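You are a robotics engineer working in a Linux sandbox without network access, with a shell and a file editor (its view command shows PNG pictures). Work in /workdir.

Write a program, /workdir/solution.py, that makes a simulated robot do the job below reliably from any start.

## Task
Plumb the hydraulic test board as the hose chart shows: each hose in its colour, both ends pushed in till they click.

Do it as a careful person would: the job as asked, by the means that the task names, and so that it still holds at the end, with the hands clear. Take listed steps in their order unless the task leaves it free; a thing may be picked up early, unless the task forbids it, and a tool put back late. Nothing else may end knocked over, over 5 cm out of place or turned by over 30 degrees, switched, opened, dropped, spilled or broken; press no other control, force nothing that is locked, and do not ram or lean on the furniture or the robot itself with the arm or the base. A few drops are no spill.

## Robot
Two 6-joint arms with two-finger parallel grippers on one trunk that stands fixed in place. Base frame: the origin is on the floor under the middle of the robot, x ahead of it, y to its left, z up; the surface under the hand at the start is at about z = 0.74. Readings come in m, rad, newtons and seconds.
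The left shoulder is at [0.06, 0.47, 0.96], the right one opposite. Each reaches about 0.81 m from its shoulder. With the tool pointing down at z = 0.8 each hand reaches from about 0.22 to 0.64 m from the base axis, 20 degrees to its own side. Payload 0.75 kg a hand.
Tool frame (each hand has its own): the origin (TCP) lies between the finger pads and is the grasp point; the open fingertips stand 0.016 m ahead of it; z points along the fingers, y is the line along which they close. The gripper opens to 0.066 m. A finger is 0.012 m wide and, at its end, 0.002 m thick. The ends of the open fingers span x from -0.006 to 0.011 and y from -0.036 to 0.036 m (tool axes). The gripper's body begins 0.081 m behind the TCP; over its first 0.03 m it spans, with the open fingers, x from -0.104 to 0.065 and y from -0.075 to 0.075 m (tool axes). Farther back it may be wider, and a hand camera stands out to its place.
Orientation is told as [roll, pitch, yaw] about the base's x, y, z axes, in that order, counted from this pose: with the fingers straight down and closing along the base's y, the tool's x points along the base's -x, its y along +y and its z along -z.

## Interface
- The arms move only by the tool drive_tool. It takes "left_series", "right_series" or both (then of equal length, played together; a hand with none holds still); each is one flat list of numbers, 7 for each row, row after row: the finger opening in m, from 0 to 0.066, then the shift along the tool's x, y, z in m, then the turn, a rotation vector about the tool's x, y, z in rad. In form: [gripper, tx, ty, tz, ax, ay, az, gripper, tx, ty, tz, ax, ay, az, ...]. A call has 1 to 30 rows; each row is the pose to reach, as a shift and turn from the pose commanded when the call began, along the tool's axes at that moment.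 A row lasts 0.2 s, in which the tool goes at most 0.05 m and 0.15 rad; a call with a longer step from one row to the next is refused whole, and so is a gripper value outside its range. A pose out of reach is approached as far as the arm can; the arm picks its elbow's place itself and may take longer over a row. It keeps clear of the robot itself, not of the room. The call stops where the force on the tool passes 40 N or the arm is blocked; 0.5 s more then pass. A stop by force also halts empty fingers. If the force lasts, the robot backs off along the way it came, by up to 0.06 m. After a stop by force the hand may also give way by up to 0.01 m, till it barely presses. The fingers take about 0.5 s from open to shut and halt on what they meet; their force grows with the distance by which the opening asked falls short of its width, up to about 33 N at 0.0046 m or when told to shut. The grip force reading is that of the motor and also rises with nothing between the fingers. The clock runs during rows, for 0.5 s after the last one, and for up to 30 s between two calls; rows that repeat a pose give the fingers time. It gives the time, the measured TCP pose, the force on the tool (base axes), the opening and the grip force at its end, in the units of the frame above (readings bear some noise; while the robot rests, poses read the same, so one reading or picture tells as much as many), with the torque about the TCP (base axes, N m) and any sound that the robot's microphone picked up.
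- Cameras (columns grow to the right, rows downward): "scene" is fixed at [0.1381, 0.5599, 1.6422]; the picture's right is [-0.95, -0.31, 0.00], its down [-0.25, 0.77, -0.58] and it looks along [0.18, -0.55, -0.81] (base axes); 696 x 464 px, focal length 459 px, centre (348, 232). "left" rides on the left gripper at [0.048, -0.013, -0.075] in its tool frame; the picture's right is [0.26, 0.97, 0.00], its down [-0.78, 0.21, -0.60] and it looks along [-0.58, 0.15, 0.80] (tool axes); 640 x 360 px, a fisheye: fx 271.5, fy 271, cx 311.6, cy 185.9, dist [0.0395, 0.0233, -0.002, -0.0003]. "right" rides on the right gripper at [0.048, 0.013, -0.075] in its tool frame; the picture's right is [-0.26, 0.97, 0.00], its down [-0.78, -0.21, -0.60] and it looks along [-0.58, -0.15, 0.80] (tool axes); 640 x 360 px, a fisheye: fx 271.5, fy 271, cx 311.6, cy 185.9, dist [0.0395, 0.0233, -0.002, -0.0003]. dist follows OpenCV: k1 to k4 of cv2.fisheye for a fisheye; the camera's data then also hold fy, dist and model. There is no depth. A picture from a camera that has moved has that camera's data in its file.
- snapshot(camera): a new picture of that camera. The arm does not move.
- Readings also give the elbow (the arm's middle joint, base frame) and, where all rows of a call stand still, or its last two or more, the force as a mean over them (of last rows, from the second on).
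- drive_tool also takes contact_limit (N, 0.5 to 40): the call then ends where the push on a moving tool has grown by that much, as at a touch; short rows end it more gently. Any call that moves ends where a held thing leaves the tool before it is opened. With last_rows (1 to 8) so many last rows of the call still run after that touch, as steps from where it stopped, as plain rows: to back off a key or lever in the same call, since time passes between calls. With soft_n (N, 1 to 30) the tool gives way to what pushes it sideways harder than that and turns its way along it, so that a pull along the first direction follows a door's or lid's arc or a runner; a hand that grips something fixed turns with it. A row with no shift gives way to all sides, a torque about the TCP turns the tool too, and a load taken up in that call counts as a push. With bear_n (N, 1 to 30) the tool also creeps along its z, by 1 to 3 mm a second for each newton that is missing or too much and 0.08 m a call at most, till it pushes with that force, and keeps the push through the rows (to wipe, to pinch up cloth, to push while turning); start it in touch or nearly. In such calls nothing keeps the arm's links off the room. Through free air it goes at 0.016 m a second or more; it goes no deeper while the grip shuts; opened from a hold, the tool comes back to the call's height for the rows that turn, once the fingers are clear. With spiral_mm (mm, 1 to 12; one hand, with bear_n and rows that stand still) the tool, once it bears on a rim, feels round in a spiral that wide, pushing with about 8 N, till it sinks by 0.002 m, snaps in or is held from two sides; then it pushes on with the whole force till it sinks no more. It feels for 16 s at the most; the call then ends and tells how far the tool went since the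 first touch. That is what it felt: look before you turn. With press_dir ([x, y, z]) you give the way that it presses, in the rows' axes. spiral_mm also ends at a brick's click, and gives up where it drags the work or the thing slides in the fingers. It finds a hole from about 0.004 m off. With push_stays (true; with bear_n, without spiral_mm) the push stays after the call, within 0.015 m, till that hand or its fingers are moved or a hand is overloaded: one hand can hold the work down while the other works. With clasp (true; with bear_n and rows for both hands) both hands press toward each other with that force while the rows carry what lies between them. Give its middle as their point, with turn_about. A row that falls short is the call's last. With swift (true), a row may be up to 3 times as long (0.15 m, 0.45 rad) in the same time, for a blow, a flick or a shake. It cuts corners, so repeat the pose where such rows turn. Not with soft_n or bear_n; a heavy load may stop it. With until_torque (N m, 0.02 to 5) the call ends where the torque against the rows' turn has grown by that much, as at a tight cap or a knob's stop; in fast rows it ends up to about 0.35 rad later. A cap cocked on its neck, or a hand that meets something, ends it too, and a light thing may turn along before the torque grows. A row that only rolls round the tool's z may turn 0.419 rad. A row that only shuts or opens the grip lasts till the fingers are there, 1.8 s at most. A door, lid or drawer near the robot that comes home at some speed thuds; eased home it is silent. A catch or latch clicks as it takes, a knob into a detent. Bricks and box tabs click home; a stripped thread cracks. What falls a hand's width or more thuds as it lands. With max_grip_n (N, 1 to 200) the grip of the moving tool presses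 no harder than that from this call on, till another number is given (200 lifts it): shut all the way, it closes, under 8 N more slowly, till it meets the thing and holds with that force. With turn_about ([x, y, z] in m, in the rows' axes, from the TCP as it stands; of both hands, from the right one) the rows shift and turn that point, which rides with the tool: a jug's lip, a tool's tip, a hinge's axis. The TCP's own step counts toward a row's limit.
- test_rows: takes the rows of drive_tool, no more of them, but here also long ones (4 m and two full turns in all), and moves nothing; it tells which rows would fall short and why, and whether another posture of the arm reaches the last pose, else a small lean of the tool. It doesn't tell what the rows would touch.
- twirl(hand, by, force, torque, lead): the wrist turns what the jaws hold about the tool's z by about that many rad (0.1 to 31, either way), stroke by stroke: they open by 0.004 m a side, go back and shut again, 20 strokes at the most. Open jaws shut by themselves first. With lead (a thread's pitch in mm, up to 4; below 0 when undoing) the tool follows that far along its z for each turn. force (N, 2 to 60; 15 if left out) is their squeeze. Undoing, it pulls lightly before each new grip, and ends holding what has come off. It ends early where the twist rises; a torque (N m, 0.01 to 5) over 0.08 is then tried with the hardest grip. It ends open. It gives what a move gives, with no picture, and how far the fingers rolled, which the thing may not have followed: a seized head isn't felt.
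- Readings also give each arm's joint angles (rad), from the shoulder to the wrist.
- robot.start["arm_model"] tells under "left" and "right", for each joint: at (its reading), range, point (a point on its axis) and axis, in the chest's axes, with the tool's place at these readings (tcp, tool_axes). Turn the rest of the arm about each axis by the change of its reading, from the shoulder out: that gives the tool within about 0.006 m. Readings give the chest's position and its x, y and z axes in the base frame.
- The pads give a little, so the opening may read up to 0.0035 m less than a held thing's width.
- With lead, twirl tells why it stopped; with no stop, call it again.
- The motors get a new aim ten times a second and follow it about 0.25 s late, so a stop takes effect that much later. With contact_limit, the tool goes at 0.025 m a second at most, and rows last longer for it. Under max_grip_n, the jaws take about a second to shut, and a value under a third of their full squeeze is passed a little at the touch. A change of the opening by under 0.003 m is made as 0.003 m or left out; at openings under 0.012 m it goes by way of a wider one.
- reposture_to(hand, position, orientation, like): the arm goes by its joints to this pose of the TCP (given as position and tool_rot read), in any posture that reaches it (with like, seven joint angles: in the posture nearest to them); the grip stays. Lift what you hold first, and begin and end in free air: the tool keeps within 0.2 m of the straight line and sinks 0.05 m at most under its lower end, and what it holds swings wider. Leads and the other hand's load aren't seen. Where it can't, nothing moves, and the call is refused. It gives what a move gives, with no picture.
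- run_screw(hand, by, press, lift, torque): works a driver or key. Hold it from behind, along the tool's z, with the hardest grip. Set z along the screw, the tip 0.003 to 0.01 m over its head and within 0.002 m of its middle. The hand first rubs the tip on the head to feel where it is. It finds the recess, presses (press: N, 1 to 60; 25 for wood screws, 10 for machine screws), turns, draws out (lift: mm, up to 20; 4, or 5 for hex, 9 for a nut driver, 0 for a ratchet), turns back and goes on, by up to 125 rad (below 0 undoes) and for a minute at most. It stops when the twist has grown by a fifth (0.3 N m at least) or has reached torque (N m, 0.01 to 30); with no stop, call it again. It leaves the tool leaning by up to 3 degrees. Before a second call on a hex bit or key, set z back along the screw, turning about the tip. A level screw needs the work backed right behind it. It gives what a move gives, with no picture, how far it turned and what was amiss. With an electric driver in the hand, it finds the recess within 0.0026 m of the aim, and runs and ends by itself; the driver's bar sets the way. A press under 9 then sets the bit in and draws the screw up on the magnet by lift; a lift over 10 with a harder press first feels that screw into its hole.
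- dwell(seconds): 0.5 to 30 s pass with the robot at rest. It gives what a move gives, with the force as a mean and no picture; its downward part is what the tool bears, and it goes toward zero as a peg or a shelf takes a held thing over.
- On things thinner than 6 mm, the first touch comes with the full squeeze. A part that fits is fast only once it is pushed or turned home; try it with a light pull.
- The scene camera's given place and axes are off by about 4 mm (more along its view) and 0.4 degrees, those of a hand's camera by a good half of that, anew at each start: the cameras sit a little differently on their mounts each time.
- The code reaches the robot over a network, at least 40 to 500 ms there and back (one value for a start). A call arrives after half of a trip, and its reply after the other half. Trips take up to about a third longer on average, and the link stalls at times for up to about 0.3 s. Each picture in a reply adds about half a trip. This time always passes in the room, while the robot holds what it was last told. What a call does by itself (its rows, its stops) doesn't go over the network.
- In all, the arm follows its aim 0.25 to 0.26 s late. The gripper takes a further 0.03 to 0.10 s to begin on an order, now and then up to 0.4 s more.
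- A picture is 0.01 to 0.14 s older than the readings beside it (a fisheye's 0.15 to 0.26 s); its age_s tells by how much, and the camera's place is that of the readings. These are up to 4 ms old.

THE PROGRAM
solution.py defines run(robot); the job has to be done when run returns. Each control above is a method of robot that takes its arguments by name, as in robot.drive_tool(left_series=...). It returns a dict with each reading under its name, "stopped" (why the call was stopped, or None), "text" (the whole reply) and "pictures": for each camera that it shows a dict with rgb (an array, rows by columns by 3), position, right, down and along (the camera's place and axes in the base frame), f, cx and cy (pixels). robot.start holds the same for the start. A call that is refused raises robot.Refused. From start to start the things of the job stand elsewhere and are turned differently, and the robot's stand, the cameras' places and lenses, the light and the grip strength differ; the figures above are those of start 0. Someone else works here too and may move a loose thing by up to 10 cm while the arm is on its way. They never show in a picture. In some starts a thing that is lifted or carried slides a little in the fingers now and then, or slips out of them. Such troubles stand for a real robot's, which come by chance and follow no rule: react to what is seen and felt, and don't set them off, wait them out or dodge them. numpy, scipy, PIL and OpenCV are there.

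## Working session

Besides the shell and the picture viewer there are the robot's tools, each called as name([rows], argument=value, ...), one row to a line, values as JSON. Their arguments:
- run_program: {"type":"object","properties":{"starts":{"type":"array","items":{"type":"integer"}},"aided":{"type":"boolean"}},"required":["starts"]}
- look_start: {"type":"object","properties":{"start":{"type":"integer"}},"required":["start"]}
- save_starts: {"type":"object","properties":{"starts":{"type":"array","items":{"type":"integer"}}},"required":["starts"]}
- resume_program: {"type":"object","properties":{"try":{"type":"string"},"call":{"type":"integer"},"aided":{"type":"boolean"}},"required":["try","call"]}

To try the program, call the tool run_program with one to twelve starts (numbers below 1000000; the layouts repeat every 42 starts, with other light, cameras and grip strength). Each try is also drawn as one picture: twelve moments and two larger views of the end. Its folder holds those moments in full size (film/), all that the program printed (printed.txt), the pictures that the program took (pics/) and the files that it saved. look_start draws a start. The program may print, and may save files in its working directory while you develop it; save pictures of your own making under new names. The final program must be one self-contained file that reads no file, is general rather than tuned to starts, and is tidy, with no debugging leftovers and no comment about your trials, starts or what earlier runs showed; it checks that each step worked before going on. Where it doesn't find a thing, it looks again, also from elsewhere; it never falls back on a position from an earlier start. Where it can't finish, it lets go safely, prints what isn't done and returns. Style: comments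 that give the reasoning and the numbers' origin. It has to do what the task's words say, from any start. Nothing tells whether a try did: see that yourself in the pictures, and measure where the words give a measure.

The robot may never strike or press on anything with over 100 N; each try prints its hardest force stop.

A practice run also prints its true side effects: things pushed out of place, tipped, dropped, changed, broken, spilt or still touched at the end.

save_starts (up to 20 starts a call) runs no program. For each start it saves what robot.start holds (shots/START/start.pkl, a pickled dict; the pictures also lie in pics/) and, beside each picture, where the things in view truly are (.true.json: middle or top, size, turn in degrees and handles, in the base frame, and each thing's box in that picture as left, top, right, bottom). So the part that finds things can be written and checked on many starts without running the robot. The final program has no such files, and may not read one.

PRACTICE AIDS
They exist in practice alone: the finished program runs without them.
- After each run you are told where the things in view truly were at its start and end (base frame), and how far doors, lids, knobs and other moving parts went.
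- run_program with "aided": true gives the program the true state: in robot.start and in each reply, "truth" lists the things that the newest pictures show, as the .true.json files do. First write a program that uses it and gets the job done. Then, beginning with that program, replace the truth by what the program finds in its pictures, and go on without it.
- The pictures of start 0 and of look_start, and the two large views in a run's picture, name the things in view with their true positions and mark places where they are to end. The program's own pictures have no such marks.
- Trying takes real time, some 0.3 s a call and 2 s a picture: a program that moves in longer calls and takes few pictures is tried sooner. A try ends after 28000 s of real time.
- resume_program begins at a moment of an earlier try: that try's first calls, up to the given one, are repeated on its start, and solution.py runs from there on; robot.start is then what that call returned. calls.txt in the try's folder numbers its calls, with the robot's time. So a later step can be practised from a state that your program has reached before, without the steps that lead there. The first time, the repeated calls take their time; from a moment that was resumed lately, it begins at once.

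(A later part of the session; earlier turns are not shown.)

```bash
cd /workdir; cat src/50_arm.py src/55_calibration.py
```

```text
# ------------------------------------------------------------------ arms
# The readings come from the motors.  The true joint angles differ from them by a constant, and
# the camera sits a little off its given mount; both are fitted from pictures of the ports.
# Outside this class, all poses and joint angles are true ones.

# A joint comes to rest short of its aim by its friction, and the loaded ones sag (rad).
FRICTION = np.array([1.3, 14.3, 8.2, 4.5, 4.7, 4.3]) / 1000
SAG = np.array([0, 18, 5.5, 0, 0, 0]) / 1000
STIFFNESS = np.array([130, 260, 260, 110, 130, 50])         # N m / rad
OPEN = 0.066


def numbers(values):
    return [float(v) for v in np.ravel(values)]


class Arm:
    def __init__(self, robot, side):
        self.robot, self.side = robot, side
        self.outward = 1 if side == "left" else -1
        self.signs = np.array([-1, 1, 1, -1, 1, -1]) if side == "left" else np.ones(6)
        self.shoulder = np.array([0.06, 0.47 * self.outward, 0.96])
        # Out of the other arm's way, over its own side of the table.
        self.home = inverse(self.shoulder, np.array([0.33, 0.42 * self.outward, 0.98]), TOOL_DOWN)[0]
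        self.gains = np.ones(3)             # the camera's white balance
        self.errors = np.zeros(12)          # joint offsets, the camera's shift and its turn
        self.sag, self.friction, self.way = SAG.copy(), FRICTION.copy(), np.zeros(6)
        self.note(robot.start)
        self.command, self.opening = self.read - self.sag, min(self.width, OPEN)
        camera = View(robot.start["pictures"][side])
        _, _, tcp, axes = chain(self.shoulder, self.read)
        self.mount = (camera.position - tcp) @ axes, axes.T @ camera.axes

    def note(self, reply):
        axes = Rotation.from_euler("xyz", reply[f"{self.side}_tool_rot"]).as_matrix() @ TOOL_DOWN
        rough = np.delete(reply[f"{self.side}_joint angles"], 2) * self.signs
        self.read = self.angles(reply[f"{self.side}_position"], axes, rough)
        self.width = reply[f"{self.side}_gripper_width"]
        self.force = np.array(reply[f"{self.side}_ft_force"])
        self.reply = reply
        return reply

    def angles(self, position, axes, rough):
        """Read joint angles (noise 2 mrad), sharpened by the read pose (0.1 mm, 0.5 mrad)."""
        q, weight = rough, np.repeat([1e4, 2e3], 3)
        for _ in range(3):
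            _, _, tcp, now = chain(self.shoulder, q)
            miss = np.r_[weight * np.r_[position - tcp, turn_vector(axes @ now.T)], 200 * (rough - q)]
            q = q + np.linalg.lstsq(np.r_[weight[:, None] * jacobian(self.shoulder, q), 200 * np.eye(6)],
                                    miss, rcond=None)[0]
        return q

    @property
    def q(self):
        return self.read + self.errors[:6]

    @property
    def pose(self):
        return chain(self.shoulder, self.q)[2:]

    def posture(self, position, axes):
        return nearest_posture(self.shoulder, position, axes, self.q)

    # -------------------------------------------------------------- seeing

    def camera(self, read, errors):
        _, _, tcp, axes = chain(self.shoulder, read + errors[:6])
        return tcp + axes @ (self.mount[0] + errors[6:9]), axes @ turn(errors[9:]) @ self.mount[1]

    def view_of(self, picture):
        view = View(picture)
        # The arm creeps a little after a move; the camera's place is fresher than the reading.
        axes = view.axes @ self.mount[1].T
        self.read = self.angles(view.position - axes @ self.mount[0], axes, self.read)
        view.arm, view.angles, view.opening, view.gains = self, self.read, self.width, self.gains
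        return self.replace(view)

    def replace(self, view):
        """Put a view where the present calibration says it was taken."""
        view.position, view.axes = self.camera(view.angles, self.errors)
        view.tool = chain(self.shoulder, view.angles + self.errors[:6])[2:]
        view.hide_fingers(view.opening, *view.tool)
        return view

    def look(self):
        return self.view_of(self.robot.snapshot(camera=self.side)["pictures"][self.side])

    # -------------------------------------------------------------- moving

    def line(self, start, goal, count):
        """Postures that carry the TCP straight from `start` to `goal` while the wrist's joints
        turn evenly, which also leads smoothly past the stretched wrist."""
        share = np.linspace(0, 1, count + 1)[1:, None]
        path = start + share * (goal - start)
        a, b = chain(self.shoulder, np.array([start, goal]))[2]
        for _ in range(4):
            tcp = chain(self.shoulder, path)[2]
            jac = np.stack([(chain(self.shoulder, path + 1e-5 * e)[2] - tcp) / 1e-5 for e in np.eye(6)[:3]], -1)
            step = np.linalg.solve(np.swapaxes(jac, 1, 2) @ jac + 1e-4 * np.eye(3),
                                   np.swapaxes(jac, 1, 2) @ (a + share * (b - a) - tcp)[..., None])
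            path[:, :3] += np.clip(step[..., 0], -0.4, 0.4)
        return path

    def route(self, postures, pace):
        """One posture a row through the given ones; `pace` is the TCP's step in metres."""
        path = [self.q[None]]
        for goal in postures:
            start = path[-1][-1]
            fine = np.r_[start[None], self.line(start, goal, 12)]
            _, _, tcp, axes = chain(self.shoulder, fine)
            turned = Rotation.from_matrix(np.swapaxes(axes[:-1], 1, 2) @ axes[1:]).magnitude()
            # A row may turn the tool by 0.15 rad; the rest is room for the friction lead.
            rows = max(norm(np.diff(tcp, axis=0)).max() / pace, turned.max() / 0.11,
                       np.abs(np.diff(fine, axis=0)).max() / 0.17)
            path.append(self.line(start, goal, max(1, int(np.ceil(12 * rows)))))
        return np.concatenate(path[1:])

    def aims(self, path):
        """What to command so that the joints, lagging by friction and sag, follow `path`."""
        aims, way, turned_at = [], self.way.copy(), self.q
        for q in path:
            moved = np.abs(q - turned_at) > 0.0012
            way = np.where(moved, np.sign(q - turned_at), way)
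            turned_at = np.where(moved, q, turned_at)
            aims.append(q - self.errors[:6] - self.sag + self.friction * way)
        self.way = way
        return np.array(aims)

    def send(self, aims, **options):
        """Drive through commanded joint angles, 30 rows a call, until something stops the arm."""
        _, _, tcp, axes = chain(self.shoulder, np.r_[self.command[None], aims])
        steps = np.maximum(norm(np.diff(tcp, axis=0)) / 0.047,
                           Rotation.from_matrix(np.swapaxes(axes[:-1], 1, 2) @ axes[1:]).magnitude() / 0.14)
        aims = np.concatenate([np.linspace(a, b, int(n) + 2)[1:]
                               for a, b, n in zip([self.command, *aims], aims, steps)])
        for part in np.array_split(aims, -(-len(aims) // 30)):
            _, _, tcp, axes = chain(self.shoulder, np.r_[self.command[None], part])
            rows = np.c_[np.full(len(part), self.opening), (tcp[1:] - tcp[0]) @ axes[0],
                         turn_vector(axes[0].T @ axes[1:])]
            before = self.read
            reply = self.note(self.robot.drive_tool(**{f"{self.side}_series": numbers(rows)}, **options))
            if reply["stopped"]:
                self.command = self.read.copy()
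                return False
            self.command = part[-1]
        return True

    def move(self, *postures, pace=0.035, opening=None, rest=1, learn=True, **options):
        if opening is not None:
            self.opening = float(np.clip(opening, 0, OPEN))
        start, path = self.q, self.route(postures, pace)
        aims = self.aims(path)
        done = self.send(np.r_[aims, np.tile(aims[-1], (rest, 1))], **options)
        miss = self.q - path[-1]
        if done and learn and np.abs(miss).max() < 0.025:
            clear = np.abs(path[-1] - path[max(0, len(path) - 6)] if len(path) > 5 else path[-1] - start) > 0.01
            self.sag += 0.3 * miss * clear
            self.friction = np.clip(self.friction - 0.15 * miss * clear * self.way, 0.3 * FRICTION, 2 * FRICTION)
        return done

    def nudge(self, step):
        """Turn the joints by a few mrad; one that turns back must first cross its friction."""
        step = np.where(np.abs(step) > 0.0003, step, 0)
        way = np.where(step != 0, np.sign(step), self.way)
        aim, self.way = self.command + step + 0.7 * self.friction * (way - self.way), way
        self.send(np.tile(aim, (2, 1)))

    def swing(self, posture):
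        """Go by the joints.  This also tells the robot afresh what is commanded."""
        aim = self.aims([posture])[0]
        _, _, tcp, axes = chain(self.shoulder, aim)
        reply = self.note(self.robot.reposture_to(
            hand=self.side, position=numbers(tcp), like=numbers(np.insert(aim * self.signs, 2, 0)),
            orientation=numbers(Rotation.from_matrix(axes @ TOOL_DOWN).as_euler("xyz"))))
        self.command = self.read.copy() if reply["stopped"] else aim
        return not reply["stopped"]

    def grip(self, opening):
        self.opening = float(np.clip(opening, 0, OPEN))
        # Fingers that scrub on the table can trip the force stop; that also takes the load off.
        if not self.send(np.tile(self.command, (2, 1))):
            self.send(np.tile(self.command, (2, 1)))


# ------------------------------------------------------------------ calibration

# What is known beforehand: joint offsets (rad), the camera's shift (m) and turn (rad).
ERROR_SPREAD = np.repeat([0.025, 0.07, 0.003, 0.005], 3)


class Calibration:
    """Fits both arms' errors and the board's place to all port rings seen so far."""

    def __init__(self, arms, board):
        self.arms, self.board, self.sightings = arms, board, []

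    def count(self, arm):
        return sum(view.arm is arm for view, _, _ in self.sightings)

    def add(self, view):
        ports = self.board.to_base(PORT_POINTS)
        if self.count(view.arm) < 3:
            indices, pixels = recognise_ports(view, ports)
        else:
            indices, pixels = measure_rings(view, ports, 0.009)
            if len(indices) >= 4:
                indices, pixels = measure_rings(resect(view, ports[indices], pixels), ports, 0.002)
        if len(indices) < 4:
            return False
        kept = copy.copy(view)
        kept.rgb = kept.free = kept.maps = None
        self.sightings.append((kept, indices, pixels))
        self.fit()
        view.arm.replace(view)
        return True

    def misses(self, x):
        ports = self.board.to_base(PORT_POINTS, x[24:])
        errors = dict(zip(self.arms, (x[:12], x[12:24])))
        return [view.placed(*view.arm.camera(view.angles, errors[view.arm])).project(ports[indices]) - pixels
                for view, indices, pixels in self.sightings]

    def fit(self):
        def residuals(x):
            return np.r_[np.concatenate(self.misses(x)).ravel() / 0.6, x[:24] / np.tile(ERROR_SPREAD, 2) / 2,
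                         (x[24:] - Board().place) / 0.2]

        x = robust_fit(residuals, np.r_[self.arms[0].errors, self.arms[1].errors, self.board.place],
                       rounds=5 if len(self.sightings) < 8 else 2, scale=2.5)
        self.arms[0].errors, self.arms[1].errors, self.board.place = x[:12], x[12:24], x[24:]


# Places over the board (x, y toward the arm's own side, z; azimuth inward, lean and roll in
# degrees) that show many rings and between them turn every wrist joint far both ways.
CALIBRATION_POSES = [(0.0, 0.13, 0.9, 100, -30, -20), (0.03, 0.07, 0.86, 110, 30, -80),
                     (0.02, 0.02, 0.86, 90, 20, 70), (-0.01, 0.01, 0.9, 90, 50, -30),
                     (0.01, -0.02, 0.88, 0, 40, -10), (0.04, 0.17, 0.86, 10, -20, 0)]
```

```bash
cd /workdir; cat src/60_room.py src/70_hand.py
```

```text
# ------------------------------------------------------------------ keeping clear
# Everything fixed is a block that stands on the floor: x from, x to, y from, y to, top, in the
# board frame.  The hand is a cloud of points on its skin.

def around(x, y, half, top):
    return x - half, x + half, y - half, y + half, top


BOARD_BLOCKS = [
    (-1, 1, -1, 1, TABLE_Z), (-0.045, 0.255, -0.175, 0.175, PLATE_Z),
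    (-0.026, 0.016, -0.155, 0.155, PORT_Z),                                         # manifold
    *[(0.016, 0.036, y - 0.013, y + 0.013, 0.774) for y in (0.038, -0.038, -0.114)],   # valves
    (0.09, 0.13, 0.106, 0.154, PORT_Z), (0.045, 0.09, 0.117, 0.143, 0.778),         # pump, motor
    (0.156, 0.239, 0.083, 0.163, PORT_Z), around(0.222, 0.142, 0.01, 0.79),         # tank, cap
    *[(0.072, 0.168, y - 0.013, y + 0.013, PORT_Z) for y in (0.035, -0.045, -0.125)],  # cylinders
    *[(0.168, 0.225, y - 0.006, y + 0.006, 0.771) for y in (0.035, -0.045, -0.125)]]   # their rods
# The chart leans back, so it is a flight of steps; then the wall and the neighbours' things.
ROOM_BLOCKS = [
    *[(x, 1, -0.215, 0.215, top) for x, top in ((0.278, 0.8), (0.3, 0.87), (0.324, 0.94), (0.348, 1.05))],
    (0.435, 1, -1, 1, 3), (0.295, 1, -1, -0.405, 1.05), (-0.05, 1, -1, -0.55, 0.95), (-0.05, 1, 0.56, 1, 0.9)]
STAND_X, STAND_Z = 0.19, 0.835              # front and top of the slab that the arms stand on
SEAT_DEPTH = NIPPLE_END                     # a plug is home when its collar meets the port


def block_distance(points, blocks):
    """Distance from each point to the nearest block; negative inside one."""
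    x, y, z = (points[..., k, None].astype(np.float32) for k in range(3))
    x0, x1, y0, y1, top = np.array(blocks, np.float32).T
    dx, dy, dz = np.maximum(x0 - x, x - x1), np.maximum(y0 - y, y - y1), z - top
    outside = np.sqrt(np.maximum(dx, 0) ** 2 + np.maximum(dy, 0) ** 2 + np.maximum(dz, 0) ** 2)
    return (outside + np.minimum(np.maximum(np.maximum(dx, dy), dz), 0)).min(-1)


def hand_points(opening):
    """Tool-frame points of the fingers, and of the body with its rail and its two cameras."""
    z = np.array([0.016, 0.008, 0, -0.01, -0.02, -0.035, -0.05, -0.075])
    near, far, thick = (np.interp(-z, [-0.016, 0.02, 0.05, 0.08], v) for v in (
        [-0.006, -0.012, -0.027, -0.027], [0.01, 0.018, 0.025, 0.025], [0.002, 0.018, 0.026, 0.04]))
    fingers = [np.c_[x, side * (opening / 2 + y), z] for side in (-1, 1) for x, y in (
        (near, 0 * z), (far, 0 * z), (near, thick), (far, thick), ((near + far) / 2, thick))]
    body = [(x, y, z) for profile, half, count in (
        ([(-0.022, -0.081), (0.022, -0.081), (-0.022, -0.102), (0.022, -0.102)], 0.075, 9),
        ([(-0.099, -0.095), (-0.062, -0.112), (-0.11, -0.117), (-0.073, -0.135)], 0.021, 3),
        ([(0.057, -0.072), (0.065, -0.085), (0.043, -0.076)], 0.023, 5),
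        ([(x, z) for x in (-0.04, 0.035) for z in (-0.135, -0.17, -0.2, -0.23)], 0.035, 3))
        for x, z in profile for y in np.linspace(-half, half, count)]
    return np.concatenate(fingers), np.array(body)


class Room:
    def __init__(self, board):
        self.board = board
        self.seated = {}                    # port: colour of the plug in it

    def ground(self, points):
        """Height of what lies under each point."""
        p, b = self.board.from_base(points)[..., None, :], np.array(BOARD_BLOCKS)
        over = (p[..., 0] > b[:, 0]) & (p[..., 0] < b[:, 1]) & (p[..., 1] > b[:, 2]) & (p[..., 1] < b[:, 3])
        return np.where(over, b[:, 4], TABLE_Z).max(-1)

    def distance(self, points):
        plugs = [around(*PORTS[name], COLLAR_R, PORT_Z + PLUG_LENGTH - SEAT_DEPTH) for name in self.seated]
        return np.minimum(block_distance(self.board.from_base(points), BOARD_BLOCKS + ROOM_BLOCKS + plugs),
                          block_distance(points, [(-1, STAND_X, -1, 1, STAND_Z)]))

    def hose_distance(self, points):
        """Distance to the arches of the finished hoses, which rise to about 0.91."""
        arches = [around(*(np.array(PORTS[a]) * (1 - t) + np.array(PORTS[b]) * t), 0.01, top)
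                  for _, a, b in CHART if a in self.seated and b in self.seated
                  for t, top in zip(np.linspace(0, 1, 7), (0.87, 0.9, 0.91, 0.915, 0.91, 0.9, 0.87))]
        return block_distance(self.board.from_base(points), arches + [(9, 9, 9, 9, 0)])

    def gaps(self, arm, q, opening, load=None):
        """For postures q: the room left at the fingers, at the rest of the arm, and to the hoses."""
        elbow, wrist, tcp, axes = chain(arm.shoulder, q)
        fingers, body = hand_points(opening)
        if load is not None:
            fingers = np.r_[fingers, [load.tip, load.at(NIPPLE_END)]]
        fingers, body = (tcp[..., None, :] + p @ np.swapaxes(axes, -1, -2) for p in (fingers, body))
        forearm = wrist[..., None, :] + np.linspace(0, 1, 6)[:, None] * (elbow - wrist)[..., None, :]
        return (self.distance(fingers).min(-1),
                np.minimum(self.distance(body).min(-1), self.distance(forearm).min(-1) - 0.04),
                np.minimum(self.hose_distance(fingers).min(-1), self.hose_distance(body).min(-1)))

    def rate(self, arm, positions, axes, opening=OPEN, finger_room=0.012):
        """Postures (n, 2, 6) for tool poses and how awkward each is; infinite if it won't do."""
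        q = inverse(arm.shoulder, positions, axes)
        # The elbow is straight at UPPER_ARM_KINK, and the arm is hard to steer near there.
        spare = np.minimum(q - JOINT_MIN - [0, 0, UPPER_ARM_KINK + 0.15, 0, 0, 0], JOINT_MAX - q)
        usable = np.nan_to_num(spare, nan=-1).min(-1) > 0.08
        fingers, body, hoses = self.gaps(arm, q[usable], opening)
        cost = np.full(usable.shape, np.inf)
        cost[usable] = np.where(
            (fingers > finger_room) & (body > 0.004),
            ramp(spare[usable], 0.45, 0).sum(-1) + ramp(body, 0.02, 0) + 2 * ramp(hoses, 0.01, -0.03), np.inf)
        return q, cost

    def best(self, arm, positions, axes, cost=0.0, like=None, **room):
        """Index and posture of the easiest of these tool poses, or (None, None)."""
        q, total = self.rate(arm, *np.broadcast_arrays(positions, axes[..., 0])[:1], axes, **room)
        total += np.reshape(cost, (-1, 1)) + 0.15 * np.nan_to_num(
            np.abs(q - (arm.q if like is None else like)).sum(-1) + np.abs(q[..., 3]))
        i, j = np.unravel_index(total.argmin(), total.shape)
        return (i, q[i, j]) if np.isfinite(total[i, j]) else (None, None)

    def travel(self, arm, goal, load=None, pace=0.035, ceiling=1.1, **options):
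        """Go to a posture by the shortest way that keeps clear, rising first if need be."""
        def raised(q, height):
            _, _, tcp, axes = chain(arm.shoulder, q)
            for pull in (0, 0.03, 0.06, 0.1):
                lifted = tcp + max(height - tcp[2], 0) * UP + pull * unit((arm.shoulder - tcp) * [1, 1, 0])
                p = nearest_posture(arm.shoulder, lifted, axes, q)
                if np.all((p > JOINT_MIN + 0.05) & (p < JOINT_MAX - 0.05)) and np.abs(p - q).max() < 1.2:
                    return p
            return q

        def trouble(stops):
            path = np.concatenate([arm.line(a, b, 10) for a, b in zip([arm.q, *stops], stops)])
            fingers, body, hoses = self.gaps(arm, path, max(arm.width, options.get("opening", 0)), load)
            steps = norm(np.diff(chain(arm.shoulder, np.r_[arm.q[None], path])[2], axis=0))
            steps += 0.1 * np.abs(np.diff(np.r_[arm.q[None], path], axis=0)).max(1)
            gap = np.minimum(fingers, body)
            return steps @ (1 + 20 * ramp(gap, 0.025, 0) ** 2 + 500 * ramp(gap, 0.002, -0.01)
                            + 30 * ramp(hoses, 0.02, -0.01))

        low = min(arm.pose[0][2], chain(arm.shoulder, goal)[2][2])
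        heights = [h for h in (0.82, 0.86, 0.9, 0.95, 1.0, 1.06) if low < h < ceiling]
        ways = [[goal]] + [[raised(arm.q, h), raised(goal, h), goal] for h in heights]
        if ceiling > 1:
            ways += [[raised(arm.q, h), arm.home, raised(goal, h), goal] for h in heights[-2:] or [0]]
        stops = min(ways, key=trouble)
        stops = [b for a, b in zip([arm.q, *stops], stops) if np.abs(a - b).max() > 1e-3] or [goal]
        if trouble(stops) > 4: log('TROUBLE', trouble(stops), len(stops))  # dev
        return arm.move(*stops, pace=pace, **options)


# ------------------------------------------------------------------ one hand's skills
# A plug lies level and goes in upright.  Pinched with the fingers at 52 degrees to it, the hand
# clears the table at the pick by its one camera, and the board at the port by the other.

FIRM_ANGLE, FIRM_BACK = 52 * DEG, 0.0235    # the grip for plugging: angle, distance from the tip
PINCH = np.array([0.0, 0, 0.0137])          # where a plug's axis crosses the pads, tool frame
STRADDLE = 0.024                            # opening that leaves 6 mm on each side of a plug
SIGHT = unit([-0.26, 0, 1])                 # the camera sees freely this way, past the fingertips
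GOOD_SCORE = 0.58


def frames(z, x):
    """Right-handed axes with this z, and x as near the given one as can be."""
    z, x = np.broadcast_arrays(unit(z), np.asarray(x, float))
    x = unit(x - dot(x, z)[..., None] * z)
    return np.stack([x, np.cross(z, x), z], -1)


def grasp_poses(plug, back, angle, roll, flip, deeper):
    """Tool poses that pinch a plug `back` from its tip.  `angle` lies between fingers and plug,
    `roll` tips the hand sideways from overhead, and `flip` puts the camera on the hose's side."""
    rolled = frames(plug.axis, UP + [1e-3, 0, 0]) @ about(2, roll)
    axes = rolled @ about(1, -angle) @ about(2, np.pi * flip)
    return plug.tip - back[:, None] * plug.axis - deeper[:, None] * rolled[..., 0] - axes @ PINCH, axes


def holding(held, tips, axes, toward):
    """Tool poses that put the held plug's tip at `tips`, pointing along `axes`, with the fingers
    pointing as near `toward` as that leaves them."""
    tool = frames(axes, toward) @ frames(held.axis, np.array([0, 0, 1.0])).T
    return tips - tool @ held.tip, tool


def options(*choices):
    """All combinations of (value, cost) choices: one array of values for each, and the summed cost."""
    table = np.array(list(itertools.product(*choices)), float)
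    return (*table[:, :, 0].T, table[:, :, 1].sum(1))


def both_ways(*choices):
    return [(sign * degrees * DEG, cost) for degrees, cost in choices for sign in ((1, -1) if degrees else (1,))]


class Hand:
    def __init__(self, arm, room, calibration):
        self.arm, self.room, self.calibration = arm, room, calibration
        self.board = room.board
        self.held, self.colour = None, None     # the plug in the fingers, in the tool frame

    def go_home(self):
        self.room.travel(self.arm, self.arm.home, self.held)

    def shift(self, by, pace=0.012, **more):
        position, axes = self.arm.pose
        goal = self.arm.posture(position + by, axes)
        return bool(np.isfinite(goal).all()) and self.arm.move(goal, pace=pace, **more)

    # -------------------------------------------------------------- finding

    def view(self, target, sight, distance, like=None):
        """A picture of `target` along about this line of sight, or None if there is no room."""
        spin, tip, tilt, far, cost = options(
            [(a, 0) for a in np.arange(12) * 30 * DEG], both_ways((0, 0), (20, 0.6), (40, 1.5)),
            both_ways((0, 0), (20, 0.6), (40, 1.5)), [(distance, 0), (distance + 0.06, 0.7)])
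        axes = frames(sight, [1, 0, 0]) @ about(0, tip) @ about(1, tilt) @ about(2, spin) @ frames(SIGHT, [1, 0, 0]).T
        positions = target - dot(axes, (self.arm.mount[0] + far[:, None] * SIGHT)[:, None])
        _, posture = self.room.best(self.arm, positions, axes, cost, like)
        if posture is None:
            return None
        self.room.travel(self.arm, posture, opening=OPEN)
        return self.arm.look()

    def sunk(self, tips, axes):
        """Penalty for plugs that would reach into the board or the table."""
        points = np.stack([tips, tips - NIPPLE_END * axes, tips - BODY_END * axes])
        depth = np.array([[0.001], [0.004], [0.004]]) - (points[..., 2] - self.room.ground(points))
        return 0.3 * ramp(depth.max(0), 0, 0.01)

    def lying(self, tips, axes):
        """Penalty for plugs that don't lie flat on the table."""
        return ((tips[:, 2] - TABLE_Z - 0.006) / 0.025) ** 2 + (axes[:, 2] / 0.6) ** 2

    def plugs_in(self, views, colour, allowed, flat):
        levels, dips = ([0.746], [0]) if flat else ([0.746, 0.758, 0.772, 0.786, 0.8], [0, 0.45, 0.9])
        plugs = find_plugs(views, colour, levels, dips, allowed, self.lying if flat else self.sunk)
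        return [p for p in plugs if allowed(p.middle[None])[0]]

    # -------------------------------------------------------------- picking

    def grasp_for(self, plug, firm):
        """The best grasp as (posture, opening, whether it serves for plugging), or None."""
        rolls = both_ways((0, 0), (15, 0.3), (30, 0.6), (45, 1.2), (60, 1.8))
        choices = [[(FIRM_BACK, 0)], [(FIRM_ANGLE, 0), (57 * DEG, 1)], rolls, [(0, 0)]] if firm else [
            [(FIRM_BACK, 0), (0.03, 0.4), (0.042, 1.5), (0.055, 2.5)],
            [(a * DEG, cost) for a, cost in ((52, 0), (70, 0), (90, 0), (110, 0.1), (128, 0.3), (35, 0.5))],
            rolls, [(0, 0), (1, 0.1)]]
        *values, cost = options(*choices, [(0.004, 0), (0.002, 0.2), (0, 0.4)])
        # The fingertips may just touch what the plug lies on, even if it seems to lie a little low.
        body = plug.at(FIRM_BACK)
        low = min(0, body[2] - self.room.ground(body) - 0.006)
        for opening in (STRADDLE, 0.017):
            index, posture = self.room.best(self.arm, *grasp_poses(plug, *values), cost,
                                            opening=opening, finger_room=low - 0.001)
            if posture is not None:
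                return posture, opening, firm, [v[index:index + 1] for v in values]
        return self.grasp_for(plug, False) if firm else None

    def close_look(self, colour, plug, like):
        """Two near pictures from either side of the plug, and its pose from both."""
        along = unit(plug.axis * [1, 1, 0] + [1e-6, 0, 0])
        sight = unit(DOWN + 0.15 * along)
        views = [self.view(plug.middle, turn(side * 0.33 * along) @ sight, 0.135, like) for side in (-1, 1)]
        views = [v for v in views if v]
        if not views:
            return None, []
        near = refine_plug(views, colour, plug, 0.004, 0.15, self.sunk, rounds=16)
        if near.score < GOOD_SCORE + 0.08:
            near = max([near, *self.plugs_in(views, colour, lambda p: norm(p - plug.middle) < 0.04, False)],
                       key=lambda p: p.score)
        log('close look', show(near), tell(self.arm, colour, near))  # dev
        return (near if near.score > GOOD_SCORE else None), views

    def pick(self, colour, plug, firm):
        """Take hold of a plug that was seen about there.  Tells whether the grip is one for plugging."""
        arm = self.arm
        grasp = self.grasp_for(plug, firm)
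        plug, views = self.close_look(colour, plug, grasp[0] if grasp else None)
        grasp = plug and self.grasp_for(plug, firm)
        if not grasp:
            return False
        posture, opening, firm, values = grasp
        _, _, position, axes = chain(arm.shoulder, posture)
        above = unit(UP - axes[2, 1] * axes[:, 1])          # the fingers straddle the plug all this way
        self.room.travel(arm, nearest_posture(arm.shoulder, position + 0.025 * above, axes, posture), opening=opening)
        views.append(arm.look())
        plug = refine_plug(views, colour, plug, 0.0012, 0.04, self.sunk)
        now = plug_scores(views[-1:], colour, plug.tip[None], plug.axis[None], plug.roll, 0.001)[0]
        log('above', show(plug), 'now %.2f' % now, np.ravel(values).round(3), opening)  # dev
        if now < 0.45:                                      # it is no longer where it was
            return False
        position, axes = (v[0] for v in grasp_poses(plug, *values))
        arm.move(arm.posture(position, axes), pace=0.006)
        miss = position - arm.pose[0]
        if norm(miss[:2]) > 0.002 or not -0.004 < miss[2] < 0.002:
            arm.move(arm.posture(position + 0.012 * above, axes), pace=0.012, rest=0, learn=False)
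            arm.move(arm.posture(position + miss * [0.7, 0.7, 0.4], axes), pace=0.005, learn=False)
        views.append(arm.look())
        plug = refine_plug(views, colour, plug, 0.001, 0.03, self.sunk)
        position, axes = views[-1].tool
        arm.grip(0)
        self.colour, self.held = colour, Plug((plug.tip - position) @ axes * [1, 0, 1], plug.axis @ axes * [1, 0, 1],
                                              roll=plug.roll)
        log('picked', show(plug), tell(arm, colour, plug), 'miss', (miss * 1000).round(1), inhand(self.held), 'y %.1f' % ((plug.at(0.023) - position) @ axes[:, 1] * 1000), 'w', arm.width)  # dev
        self.slide()  # dev
        if not 0.001 < arm.width < 0.0135:                  # nothing, or a hose along with the plug
            self.let_go(above)
            return False
        self.shift(0.03 * above)
        return firm

    def let_go(self, away):
        self.arm.grip(STRADDLE)
        self.held = None
        self.shift(0.035 * away)

    def slide(self):
        """How far the plug seems to have slid along its axis in the fingers, and how well it shows."""
        view = self.arm.look()
        position, axes = view.tool
        slides = np.linspace(-0.012, 0.012, 97)
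        tips = position + (self.held.tip + slides[:, None] * self.held.axis) @ axes.T
        scores = plug_scores([view], self.colour, tips, np.tile(axes @ self.held.axis, (len(tips), 1)), 0.26, 0.0008)
        near = np.exp((scores - scores.max()) / 0.02)
        log('   slide %.1f score %.2f' % (near @ slides / near.sum() * 1000, scores.max()), tell(self.arm, self.colour, Plug(tips[48], axes @ self.held.axis)))  # dev
        return near @ slides / near.sum(), scores.max(), view

    # -------------------------------------------------------------- plugging

    def port_posture(self, name, like=None):
        """The posture with the held plug home in this port.  The hand leans over its own side."""
        arm = self.arm
        directions = -arm.outward * np.arange(0, 135, 5) * DEG
        positions, axes = holding(self.held, self.board.port(name) + SEAT_DEPTH * DOWN, DOWN, heading(directions))
        # With the wrist stretched, small steps of the tool take large ones of its joints.
        stretched = ramp(np.nan_to_num(inverse(arm.shoulder, positions, axes)[:, 0, 4]), 0.4, 0.15)
        return self.room.best(arm, positions, axes, 3 * stretched, like, opening=STRADDLE, finger_room=0.001)[1]

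    def tip(self):
        position, axes = self.arm.pose
        return position + axes @ self.held.tip

    def press(self, steps):
        """Move the plug through rows of (down, load, ahead): metres down, newtons that it may meet,
        and metres the way the fingers point.  Each joint is sent ahead by what it will yield
        under the load, or the hand would veer off and tip the plug over."""
        arm = self.arm
        position, axes = arm.pose
        down, load, ahead = np.array(steps, float).T
        goals = position + np.outer(down, DOWN) + np.outer(ahead, unit(axes[:, 2] * [1, 1, 0]))
        aims = arm.command + arm.aims([arm.q, *[arm.posture(goal, axes) for goal in goals]])
        give = jacobian(arm.shoulder, arm.q).T @ np.r_[DOWN, np.cross(axes @ self.held.tip, DOWN)] / STIFFNESS
        arm.send(aims[1:] - aims[0] + arm.command + np.outer(load, give))
        return "snap" in arm.reply["text"]
```

```bash
cd /workdir; cat dev/mk.sh dev/harness.py dev/xd.py dev/x6.py dev/x7.py dev/lib.py dev/t4.py
```

```text
#!/bin/bash
# mk.sh experiment.py : library + experiment + harness -> solution.py
cd /workdir; cat src/[1-8]*.py dev/$1 dev/harness.py > solution.py; python3 -m py_compile solution.py


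# ---- development harness (not part of the final program)
import pickle, time, traceback, os
np.set_printoptions(precision=4, suppress=True, linewidth=200)
_inner_run = run
class Rec:
    def __init__(s, robot, past=()):
        s.r = robot; s.Refused = robot.Refused; s.log = [('start', {}, s.slim(robot.start))]; s.start = robot.start
    def slim(s, rep):
        rep = dict(rep); rep['pictures'] = {k: {**p, 'rgb': int(np.asarray(p['rgb'], np.int64).sum())} for k, p in rep.get('pictures', {}).items()}
        return rep
    def __getattr__(s, name):
        def call(**kw):
            try: rep = getattr(s.r, name)(**kw)
            except s.Refused as e:
                s.log.append((name, kw, str(e))); raise
            s.log.append((name, kw, s.slim(rep)))
            if 't' in rep: NOW[0] = rep['t']
            NOW[1] += 1
            return rep
        return call
NOW = [0, 0]; LOG = []
def log(*a):
    LOG.append('%d %.0fs ' % (NOW[1] + BASE[0], NOW[0]) + ' '.join(('%.4f' % x if isinstance(x, float) else str(x)) for x in a))
def said(rep):
    return ' | '.join(l for l in rep['text'].split('\n') if not l.startswith(('left_', 'right_', 'chest', 't:')))
def run(robot):
    r = Rec(robot); t0 = time.time(); c0 = time.process_time()
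    try: _inner_run(r)
    except Exception: print(traceback.format_exc()[-1500:]); log(traceback.format_exc())
    finally:
        log('real %.0f cpu %.0f' % (time.time() - t0, time.process_time() - c0))
        pickle.dump(r.log, open('log.pkl', 'wb')); open('log.txt', 'w').write('\n'.join(LOG) + '\n')
class _P(pickle.Pickler):
    def persistent_id(s, o):
        if isinstance(o, type) and globals().get(o.__name__) is o and o.__module__ == __name__: return o.__name__
        if type(o).__name__ in ('Rec', 'Stub', 'Replay'): return 'robot'
def checkpoint(obj, name=None):
    with open(name or 'ck_%d.pkl' % (NOW[1] + BASE[0]), 'wb') as f: _P(f).dump(obj)
    log('checkpoint', NOW[1] + BASE[0])
BASE = [0]
def restore(robot, run, call):
    import glob
    class U(pickle.Unpickler):
        def persistent_load(s, k): return robot if k == 'robot' else globals()[k]
    BASE[0] = call
    return U(open(glob.glob('/workdir/runs/%s*/ck_%d.pkl' % (run, call))[0], 'rb')).load()
def show(p): return 'mid %s az %.0f dip %.0f s %.2f' % (p.middle.round(4), azimuth(p.axis) / DEG, -np.arcsin(p.axis[2]) / DEG, p.score)
def inhand(h):
    n = np.array([h.axis[2], 0, -h.axis[0]]); d = h.tip - PINCH
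    return 'theta %.1f back %.1f n %.1f' % (np.arctan2(h.axis[0], h.axis[2]) / DEG, d @ h.axis * 1000, d @ n * 1000)
def truths(arm, colour):
    for n, kw, rep in arm.robot.log[::-1]:
        if isinstance(rep, dict) and rep.get('pictures'): return [t for t in rep.get('truth', []) if t['name'] == colour + ' hose end']
    return []
def tell(arm, colour, plug):
    ts = truths(arm, colour)
    if not ts: return ''
    t = min(ts, key=lambda t: norm(np.array(t['centre']) - plug.middle))
    return '[true %s dip %d]' % (((np.array(t['centre']) - plug.middle) * 1000).round(1), 90 - t['tilt'])
def calibrate(robot):
    arms=L,Rr=[Arm(robot,'left'),Arm(robot,'right')]; b=Board(); c=Calibration(arms,b); room=Room(b)
    hands=[Hand(a,room,c) for a in arms]
    for a in arms: c.add(a.view_of(robot.start['pictures'][a.side]))
    Rr.swing(Rr.home)
    for h in hands:
        a=h.arm; s=a.outward
        for x,y,z,az,lean,roll in CALIBRATION_POSES:
            _,q=room.best(a,b.to_base([[x,s*y,z]]),(leaning(-s*az*DEG,lean*DEG)@about(2,s*roll*DEG))[None])
            if q is None: log('no pose',x,y,z); continue
            (a.move if x else a.swing)(q); v=a.look(); ok=c.add(v)
            if ok:
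                px=v.project(b.to_base([(-0.02,y,PORT_Z) for y in np.linspace(-0.114,0.114,7)])); m=v.read(v.free,px)>0.9
                log(a.side,len(c.sightings[-1][1]),np.median(v.read(v.rgb,px)[m],0) if m.any() else None)
        log((a.errors*np.repeat([57.3,57.3,1000,57.3],3)).round(1),b.place)
        h.go_home()
    log(np.array([np.sqrt((m**2).mean()) for m in c.misses(np.r_[L.errors,Rr.errors,b.place])]).round(2))
    return hands
def get(h,colour):
    b=h.board; s=h.arm.outward; views=[]
    for x in (-0.03,0.06):
        views.append(h.view(b.to_base([x,0.28*s,TABLE_Z]),DOWN,0.22))
    ps=h.plugs_in(views,colour,lambda p:(b.from_base(p)[:,1]*s>0.17)&(b.from_base(p)[:,0]<0.15),True)
    log([show(p) for p in ps])
    return h.pick(colour,ps[0],True)
def run(robot):
    hands=calibrate(robot); checkpoint(hands)
    k=int(os.getcwd().split('start')[-1]); h=hands[k%2]; arm=h.arm; b=h.board; s=arm.outward
    if not get(h,'red' if s>0 else 'blue'): return
    name={0:'P',4:'boom base',5:'5'}[k]; q=h.port_posture(name); _,_,p,R=chain(arm.shoulder,q); u=unit(R[:,2]*[1,1,0]); v=np.cross(UP,u)
    h.room.travel(arm,nearest_posture(arm.shoulder,p+0.06*UP,R,q),h.held); arm.move(arm.posture(p+0.032*UP,R),pace=0.012)
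    sl,sc,view=h.slide(); ports=b.to_base(PORT_POINTS); ii,px=measure_rings(view,ports,0.005); d=(view.on_level(px,PORT_Z)-ports[ii])*1000
    log(name,'az %.0f'%(azimuth(u)/DEG),'q',q.round(2),'rings',[(PORT_NAMES[a],round(x@u,1),round(x@v,1)) for a,x in zip(ii,d)].__repr__().replace('np.float64',''))
    checkpoint((h,name,R))
def run(robot):
    Q=open('/workdir/dev/queue.txt').read().strip().split('\n'); open('/workdir/dev/queue.txt','w').write('\n'.join(Q[1:]))
    st,du,dv,plan=Q[0].split(); h,name,R=restore(robot,'022_start'+st,45); arm=h.arm; port=h.board.port(name); u=unit(R[:,2]*[1,1,0]); v=np.cross(UP,u)
    target=port+(float(du)*u+float(dv)*v)/1000; out=[Q[0]]
    def note(tag):
        d=(h.tip()-port)*1000; snap='snap' in arm.reply['text']; sl,sc,_=h.slide(); t=[t for t in truths(arm,h.colour) if norm(np.array(t['centre'])-port)<0.05]
        out.append('   %-6s %s tip %.1f %.1f %.1f slide %.1f F %s %s %s w%.4f'%(tag,'SNAP' if snap else '',d@u,d@v,d[2],sl*1000,arm.force,t and (t[0]['centre'],t[0]['tilt']),arm.reply['stopped'] or '',arm.width)); return snap
    arm.move(arm.posture(target+0.004*UP-R@h.held.tip,R),pace=0.008); note('hover')
    z=h.tip()[2]-port[2]; h.press([(z,0,0),(z+0.003,1,0),(z+0.005,3,0),(z+0.005,4,0)]); note('probe')
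    def jab(F): return [(0.001,F/3-4,0),(0.002,2*F/3-4,0),(0.003,F-4,0),(0.004,F-4,0),(0.002,F/2-4,0),(0,0,0),(0,0,0)]
    def sweep(F,A): return [(0.001,F/2-4,0),(0.002,F-4,0)]+[(0.003,F-4,a/1000) for a in A]+[(0.002,F/2-4,A[-1]/1000),(0,0,A[-1]/1000),(0,0,A[-1]/1000)]
    for p in plan.split(','):
        F=float(p[1:])
        h.press({'j':jab(F),'s':sweep(F,[-1,-2,-3,-3,-1.5,0,1.5,3,3,1.5,0]),'i':sweep(F,[-1,-2,-3,-3]),'o':sweep(F,[1,2,3,3])}[p[0]])
        if note(p): break
    open('/workdir/dev/trials.txt','a').write('\n'.join(out)+'\n')
import glob,pickle,time,os,sys
from PIL import Image
exec(''.join(open(f).read() for f in sorted(glob.glob('/workdir/src/[1-8]*.py'))))
from mont import mont
np.set_printoptions(precision=4,suppress=True,linewidth=200)
def load(run):
    d=glob.glob(f'/workdir/runs/{run}*')[0]; L=pickle.load(open(d+'/log.pkl','rb')); by={}
    for f in sorted(glob.glob(d+'/pics/*.png')):
        im=np.array(Image.open(f).convert('RGB')); by[int(im.astype(np.int64).sum())]=im
    for n,kw,rep in L:
        if isinstance(rep,dict):
            for p in rep['pictures'].values(): p['rgb']=by.get(p['rgb'])
    return L
class Stub: pass
def all_views(run,state,start=None):
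    L=load(run); r=Stub(); r.start=start or L[0][2]; arms=[Arm(r,'left'),Arm(r,'right')]
    for a,e in zip(arms,state['e']): a.errors=e
    out=[]
    for k,(n,kw,rep) in enumerate(L):
        if not isinstance(rep,dict): continue
        for a in arms:
            if 'left_position' in rep: a.note(rep)
        for a in arms:
            if a.side in rep['pictures'] and rep['pictures'][a.side]['rgb'] is not None:
                v=a.view_of(rep['pictures'][a.side]); v.call=k; v.poses={x.side:x.pose for x in arms}; v.truth=rep.get('truth'); out.append(v)
    return out
def rect(v,origin,ex,ey,xr,yr,step,grid=0.02,gamma=0.5):
    xs=np.arange(*xr,step); ys=np.arange(*yr,step)[::-1]
    P=origin+xs[None,:,None]*ex+ys[:,None,None]*ey
    im=cv2.remap(v.rgb,v.project(P).astype(np.float32),None,cv2.INTER_CUBIC); im=(255*(im/255.)**gamma).astype(np.uint8).copy()
    for g in np.arange(np.ceil(xr[0]/grid),xr[1]/grid):
        c=int(round((g*grid-xr[0])/step)); im[::3,min(c,im.shape[1]-1)]=(255,0,0); cv2.putText(im,'%d'%round(g*grid*1000),(c,10),0,0.35,(0,0,255))
    for g in np.arange(np.ceil(yr[0]/grid),yr[1]/grid):
        c=int(round((ys[0]-g*grid)/step)); im[min(max(c,0),len(im)-1),::3]=(255,0,0); cv2.putText(im,'%d'%round(g*grid*1000),(0,c),0,0.35,(0,0,255))
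    return im
class _U(pickle.Unpickler):
    def persistent_load(s,k): return Stub() if k=='robot' else globals()[k]
def ck(run,call): return _U(open(glob.glob(f'/workdir/runs/{run}*/ck_{call}.pkl')[0],'rb')).load()
def log(*a): pass
def show(p): return 'mid %s az %.1f dip %.1f s %.2f'%(p.middle.round(4),azimuth(p.axis)/DEG,-np.arcsin(p.axis[2])/DEG,p.score)
def overlay(v,plug,scale=7,half=48):
    c=v.project(plug.middle).astype(int); x0,y0=c-half
    M=np.array([[scale,0,-x0*scale+scale/2],[0,scale,-y0*scale+scale/2]],float)
    im=cv2.warpAffine(v.rgb,M,(2*half*scale,2*half*scale),flags=cv2.INTER_CUBIC); im=(255*(im/255.)**0.7).astype(np.uint8)
    F=frames(plug.axis,UP+[1e-3,0,0])
    for s,r in ((0,0.0003),(0.002,NIPPLE_R),(NIPPLE_END,COLLAR_R),(COLLAR_END,COLLAR_R),(COLLAR_END,BODY_R),(BODY_END,BODY_R),(PLUG_LENGTH,0.003)):
        for a in np.arange(6)*60*DEG+30*DEG+plug.roll:
            p=v.project(plug.at(s)+r*(np.cos(a)*F[:,0]+np.sin(a)*F[:,1]))@M[:,:2].T+M[:,2]; cv2.circle(im,tuple(p.astype(int)),2,(0,255,255) if np.cos(a)>-0.1 else (255,0,255),-1)
    return im
import pickle,sys,numpy as np
np.set_printoptions(precision=4,suppress=True,linewidth=200)
L=pickle.load(open(sys.argv[1]+'/log.pkl','rb'))
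for k in range(int(sys.argv[2]),int(sys.argv[3])):
    n,kw,rep=L[k]
    if n=='drive_tool':
        s=[x for x in kw if x.endswith('series')][0]; side=s.split('_')[0]; r=np.reshape(kw[s],(-1,7))
        print(k,side,len(r),r[-1].round(4),rep[side+'_position'],rep[side+'_ft_force'],rep[side+'_gripper_width'],rep[side+'_grip_force'],rep['stopped'],[l for l in rep['text'].split('\n') if 'heard' in l])
    else: print(k,n,rep if isinstance(rep,str) else '')
```

View /workdir/start0/pics/000_scene.png

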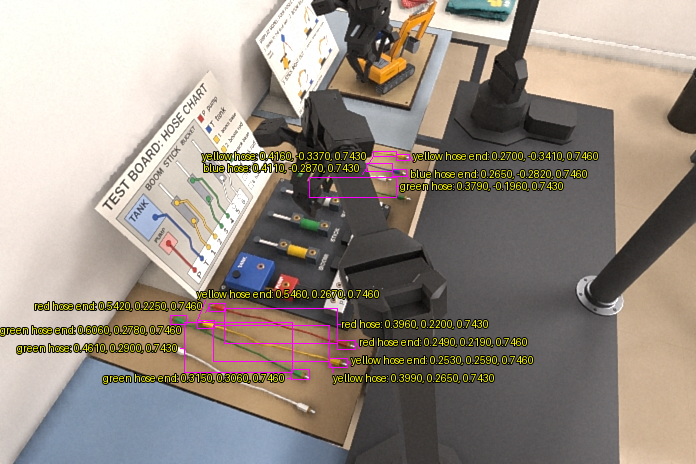

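```bash
cd /workdir; ls runs | tail -30; ls shots; ls v | tail -50; cat dev/trials.txt | tail -70; cat runs/022_start5/log.txt
```

```text
007_start0
008_start0
009_start0
010_start0
011_start0
012_start0
013_start0
014_start0
015_start0
016_start0
017_start0
018_start0
019_start0
020_start0
020_start1
020_start2
020_start3
020_start4
020_start5
021_start0
021_start5
022_start0
022_start4
022_start5
023_start5
024_start5
025_start5
026_start5
027_start5
028_start0
0
1
10
11
12
13
14
15
16
17
18
19
2
3
4
5
6
7
8
9
a.png
b.png
m0.png
m1.png
m2.png
picks.pkl
5 0 0 j22,j28,s22
   hover   tip -0.5 1.5 1.9 slide -0.1 F [-0.5 -1.9  4. ] ([0.301, -0.034, 0.801], 1)  w0.0120
   probe   tip 1.5 0.1 -3.1 slide -0.2 F [-9.  -9.5  9.6] ([0.301, -0.031, 0.796], 3)  w0.0120
   j22    SNAP tip 1.9 0.9 -10.2 slide 0.1 F [ 12.9  15.2 -13.6] ([0.3, -0.031, 0.789], 1)  w0.0120
5 2 0 j22,s22,s26
   hover   tip 1.0 1.0 2.6 slide -0.1 F [ 1.  -0.8  4.6] ([0.3, -0.032, 0.801], 1)  w0.0120
   probe   tip 2.4 0.3 -2.7 slide -0.1 F [-6.9 -8.7 11.2] ([0.3, -0.031, 0.796], 0)  w0.0120
   j22    SNAP tip 2.4 0.8 -10.3 slide 0.0 F [ 14.4  15.5 -13.2] ([0.3, -0.031, 0.789], 0)  w0.0120
5 -2 0 j22,s22,s26
   hover   tip -2.4 2.5 2.4 slide -0.1 F [-1.7 -2.4  4.8] ([0.302, -0.036, 0.801], 1)  w0.0120
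   probe   tip -1.7 -0.7 -0.4 slide 0.1 F [-11.4 -11.8  14.1] ([0.304, -0.033, 0.798], 1)  w0.0120
   j22     tip 0.5 1.5 -4.5 slide -4.3 F [ 8.5  9.2 -4.5] ([0.301, -0.034, 0.798], 11)  w0.0120
   s22     tip -4.9 4.3 -11.5 slide -9.3 F [10.4  9.2 -8.1] ([0.301, -0.038, 0.796], 41)  w0.0120
   s26     tip -3.2 5.1 -9.8 slide -10.4 F [ 8.9  9.4 -9.1] ([0.3, -0.037, 0.798], 55)  w0.0120
5 3.5 0 j22,s22,s26
   hover   tip 3.0 1.8 1.5 slide -0.1 F [-1.7 -3.1  4.8] ([0.299, -0.031, 0.8], 1)  w0.0120
   probe   tip 3.1 0.3 -2.9 slide -0.1 F [-8.3 -9.8 10.3] ([0.3, -0.03, 0.796], 2)  w0.0120
   j22    SNAP tip 3.0 0.7 -10.2 slide 0.0 F [ 14.6  15.2 -13.9] ([0.3, -0.031, 0.789], 2)  w0.0120
3 4s left 10 [251.5 247.5 245.5]
5 8s left 11 [251.5 252.5 254. ]
7 14s left 9 [253.5 254.  254.5]
9 19s left 9 [222. 223. 224.]
11 23s left 11 [151. 150. 148.]
13 30s left 7 [255.  255.  254.5]
13 30s [ 1.1 -0.6  0.8 -3.4 -0.7  1.  -4.5  1.9  5.8 -0.1  0.  -0. ] [0.2999 0.0622 0.0012]
16 34s right 11 [148. 153. 155.]
18 39s right 10 [164. 168. 170.]
20 44s right 8 [222.  233.5 241.5]
22 49s right 8 [155. 160. 160.]
24 54s right 10 [216. 225. 230.]
26 61s right 7 [184. 191. 195.]
26 61s [-0.4  0.1 -0.7  1.5  0.1  2.3 -1.9 -2.1 -0.5  0.1 -0.4  0. ] [0.3031 0.0648 0.0078]
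27 64s [0.19 0.43 0.2  0.16 0.22 0.32 0.33 0.26 0.44 0.43 0.66 0.71 0.46 0.41]
27 64s checkpoint 27
31 68s ['mid [ 0.3348 -0.2096  0.7466] az 177 dip 2 s 0.74', 'mid [ 0.3479 -0.2106  0.7463] az -4 dip 1 s 0.39']
35 74s close look mid [ 0.3342 -0.2099  0.7445] az 177 dip 2 s 0.70 [true [-3.2 -1.1  1.5] dip 0]
37 76s above mid [ 0.3342 -0.2104  0.7444] az 177 dip 2 s 0.74 now 0.82 [0.024 0.908 0.    0.    0.   ] 0.0240
40 80s picked mid [ 0.3343 -0.2105  0.7443] az 177 dip 2 s 0.78 [true [-3.3 -0.5  1.7] dip 0] miss [-0.4  0.2 -0.9] theta 52.5 back 24.0 n -0.7 y 0.2 w 0.0120
41 80s    slide 0.1 score 0.69 [true [-3.3 -0.4  2.2] dip 0]
45 90s    slide 0.1 score 0.52 [true [-1.8 -3.   0.4] dip 89]
45 90s 5 az 130 q [ 0.72  0.78  1.56  1.08  1.12 -2.21] rings [('3', (-0.7), (0.3)), ('4', (-0.1), (0.1)), ('5', (0.3), (0.1)), ('stick base', (0.8), (-0.5))]
45 90s checkpoint 45
45 90s real 178 cpu 4
```

```bash
cd /workdir; ls runs/022_start5 runs/022_start5/pics runs/022_start5/film; python3 dev/mont.py v/a.png 2 1.0 runs/022_start5/pics/*right.png 2>&1 | tail -1; cat dev/mont.py; cat runs/022_start5/calls.txt | head -60
```

```text
runs/022_start5:
calls.txt
ck_27.pkl
ck_45.pkl
film
film.png
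log.pkl
log.txt
pics
printed.txt
solution.py

runs/022_start5/film:
00_0s.png
01_8s.png
02_14s.png
03_30s.png
04_35s.png
05_44s.png
06_53s.png
07_61s.png
08_66s.png
09_80s.png
10_88s.png
11_90s.png

runs/022_start5/pics:
000_left.json
000_left.png
000_right.json
000_right.png
000_scene.json
000_scene.png
003_left.json
003_left.png
006_left.json
006_left.png
009_left.json
009_left.png
011_left.json
011_left.png
014_left.json
014_left.png
017_left.json
017_left.png
020_right.json
020_right.png
023_right.json
023_right.png
026_right.json
026_right.png
028_right.json
028_right.png
031_right.json
031_right.png
034_right.json
034_right.png
038_right.json
038_right.png
040_right.json
040_right.png
042_right.json
042_right.png
045_right.json
045_right.png
047_right.json
047_right.png
049_right.json
049_right.png
052_right.json
052_right.png
057_right.json
057_right.png
import sys
from PIL import Image, ImageDraw
def mont(files,out,cols=2,scale=1.5,crop=None):
    ims=[]
    for f in files:
        im=Image.open(f).convert('RGB') if isinstance(f,str) else Image.fromarray(f)
        if crop: im=im.crop(crop)
        im=im.resize((int(im.width*scale),int(im.height*scale)),Image.LANCZOS)
        if isinstance(f,str): ImageDraw.Draw(im).text((4,4),f.split('/')[-1],fill=(255,255,0))
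        ims.append(im)
    w=max(i.width for i in ims);h=max(i.height for i in ims)
    W=Image.new('RGB',(w*cols,h*((len(ims)+cols-1)//cols)))
    for k,i in enumerate(ims): W.paste(i,((k%cols)*w,(k//cols)*h))
    W.save(out)
if __name__=='__main__':
    mont(sys.argv[4:],sys.argv[1],int(sys.argv[2]),float(sys.argv[3]))
1 1.9 s reposture_to
2 3.7 s reposture_to
3 3.9 s snapshot
4 7.9 s drive_tool
5 8.2 s snapshot
6 13.8 s drive_tool
7 14.1 s snapshot
8 18.8 s drive_tool
9 19.0 s snapshot
10 23.1 s drive_tool
11 23.3 s snapshot
12 29.6 s drive_tool
13 29.8 s snapshot
14 32.3 s drive_tool
15 34.5 s reposture_to
16 34.7 s snapshot
17 38.6 s drive_tool
18 38.8 s snapshot
19 44.5 s drive_tool
20 44.7 s snapshot
21 49.2 s drive_tool
22 49.4 s snapshot
23 53.5 s drive_tool
24 53.7 s snapshot
25 60.6 s drive_tool
26 60.8 s snapshot
27 63.9 s drive_tool
28 66.4 s drive_tool
29 66.6 s snapshot
30 68.3 s drive_tool
31 68.5 s snapshot
32 70.8 s drive_tool
33 71.0 s snapshot
34 74.2 s drive_tool
35 74.4 s snapshot
36 76.5 s drive_tool
37 76.7 s snapshot
38 78.8 s drive_tool
39 79.0 s snapshot
40 80.5 s drive_tool
41 80.7 s snapshot
42 82.3 s drive_tool
43 88.3 s drive_tool
44 89.8 s drive_tool
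45 90.0 s snapshot
```

```bash
cd /workdir; P=runs/022_start5/pics; python3 dev/mont.py v/a.png 2 1.0 $P/020_right.png $P/023_right.png $P/038_right.png $P/040_right.png $P/042_right.png $P/047_right.png $P/049_right.png $P/057_right.png; cat runs/022_start5/printed.txt
```

```text
(no output)
```

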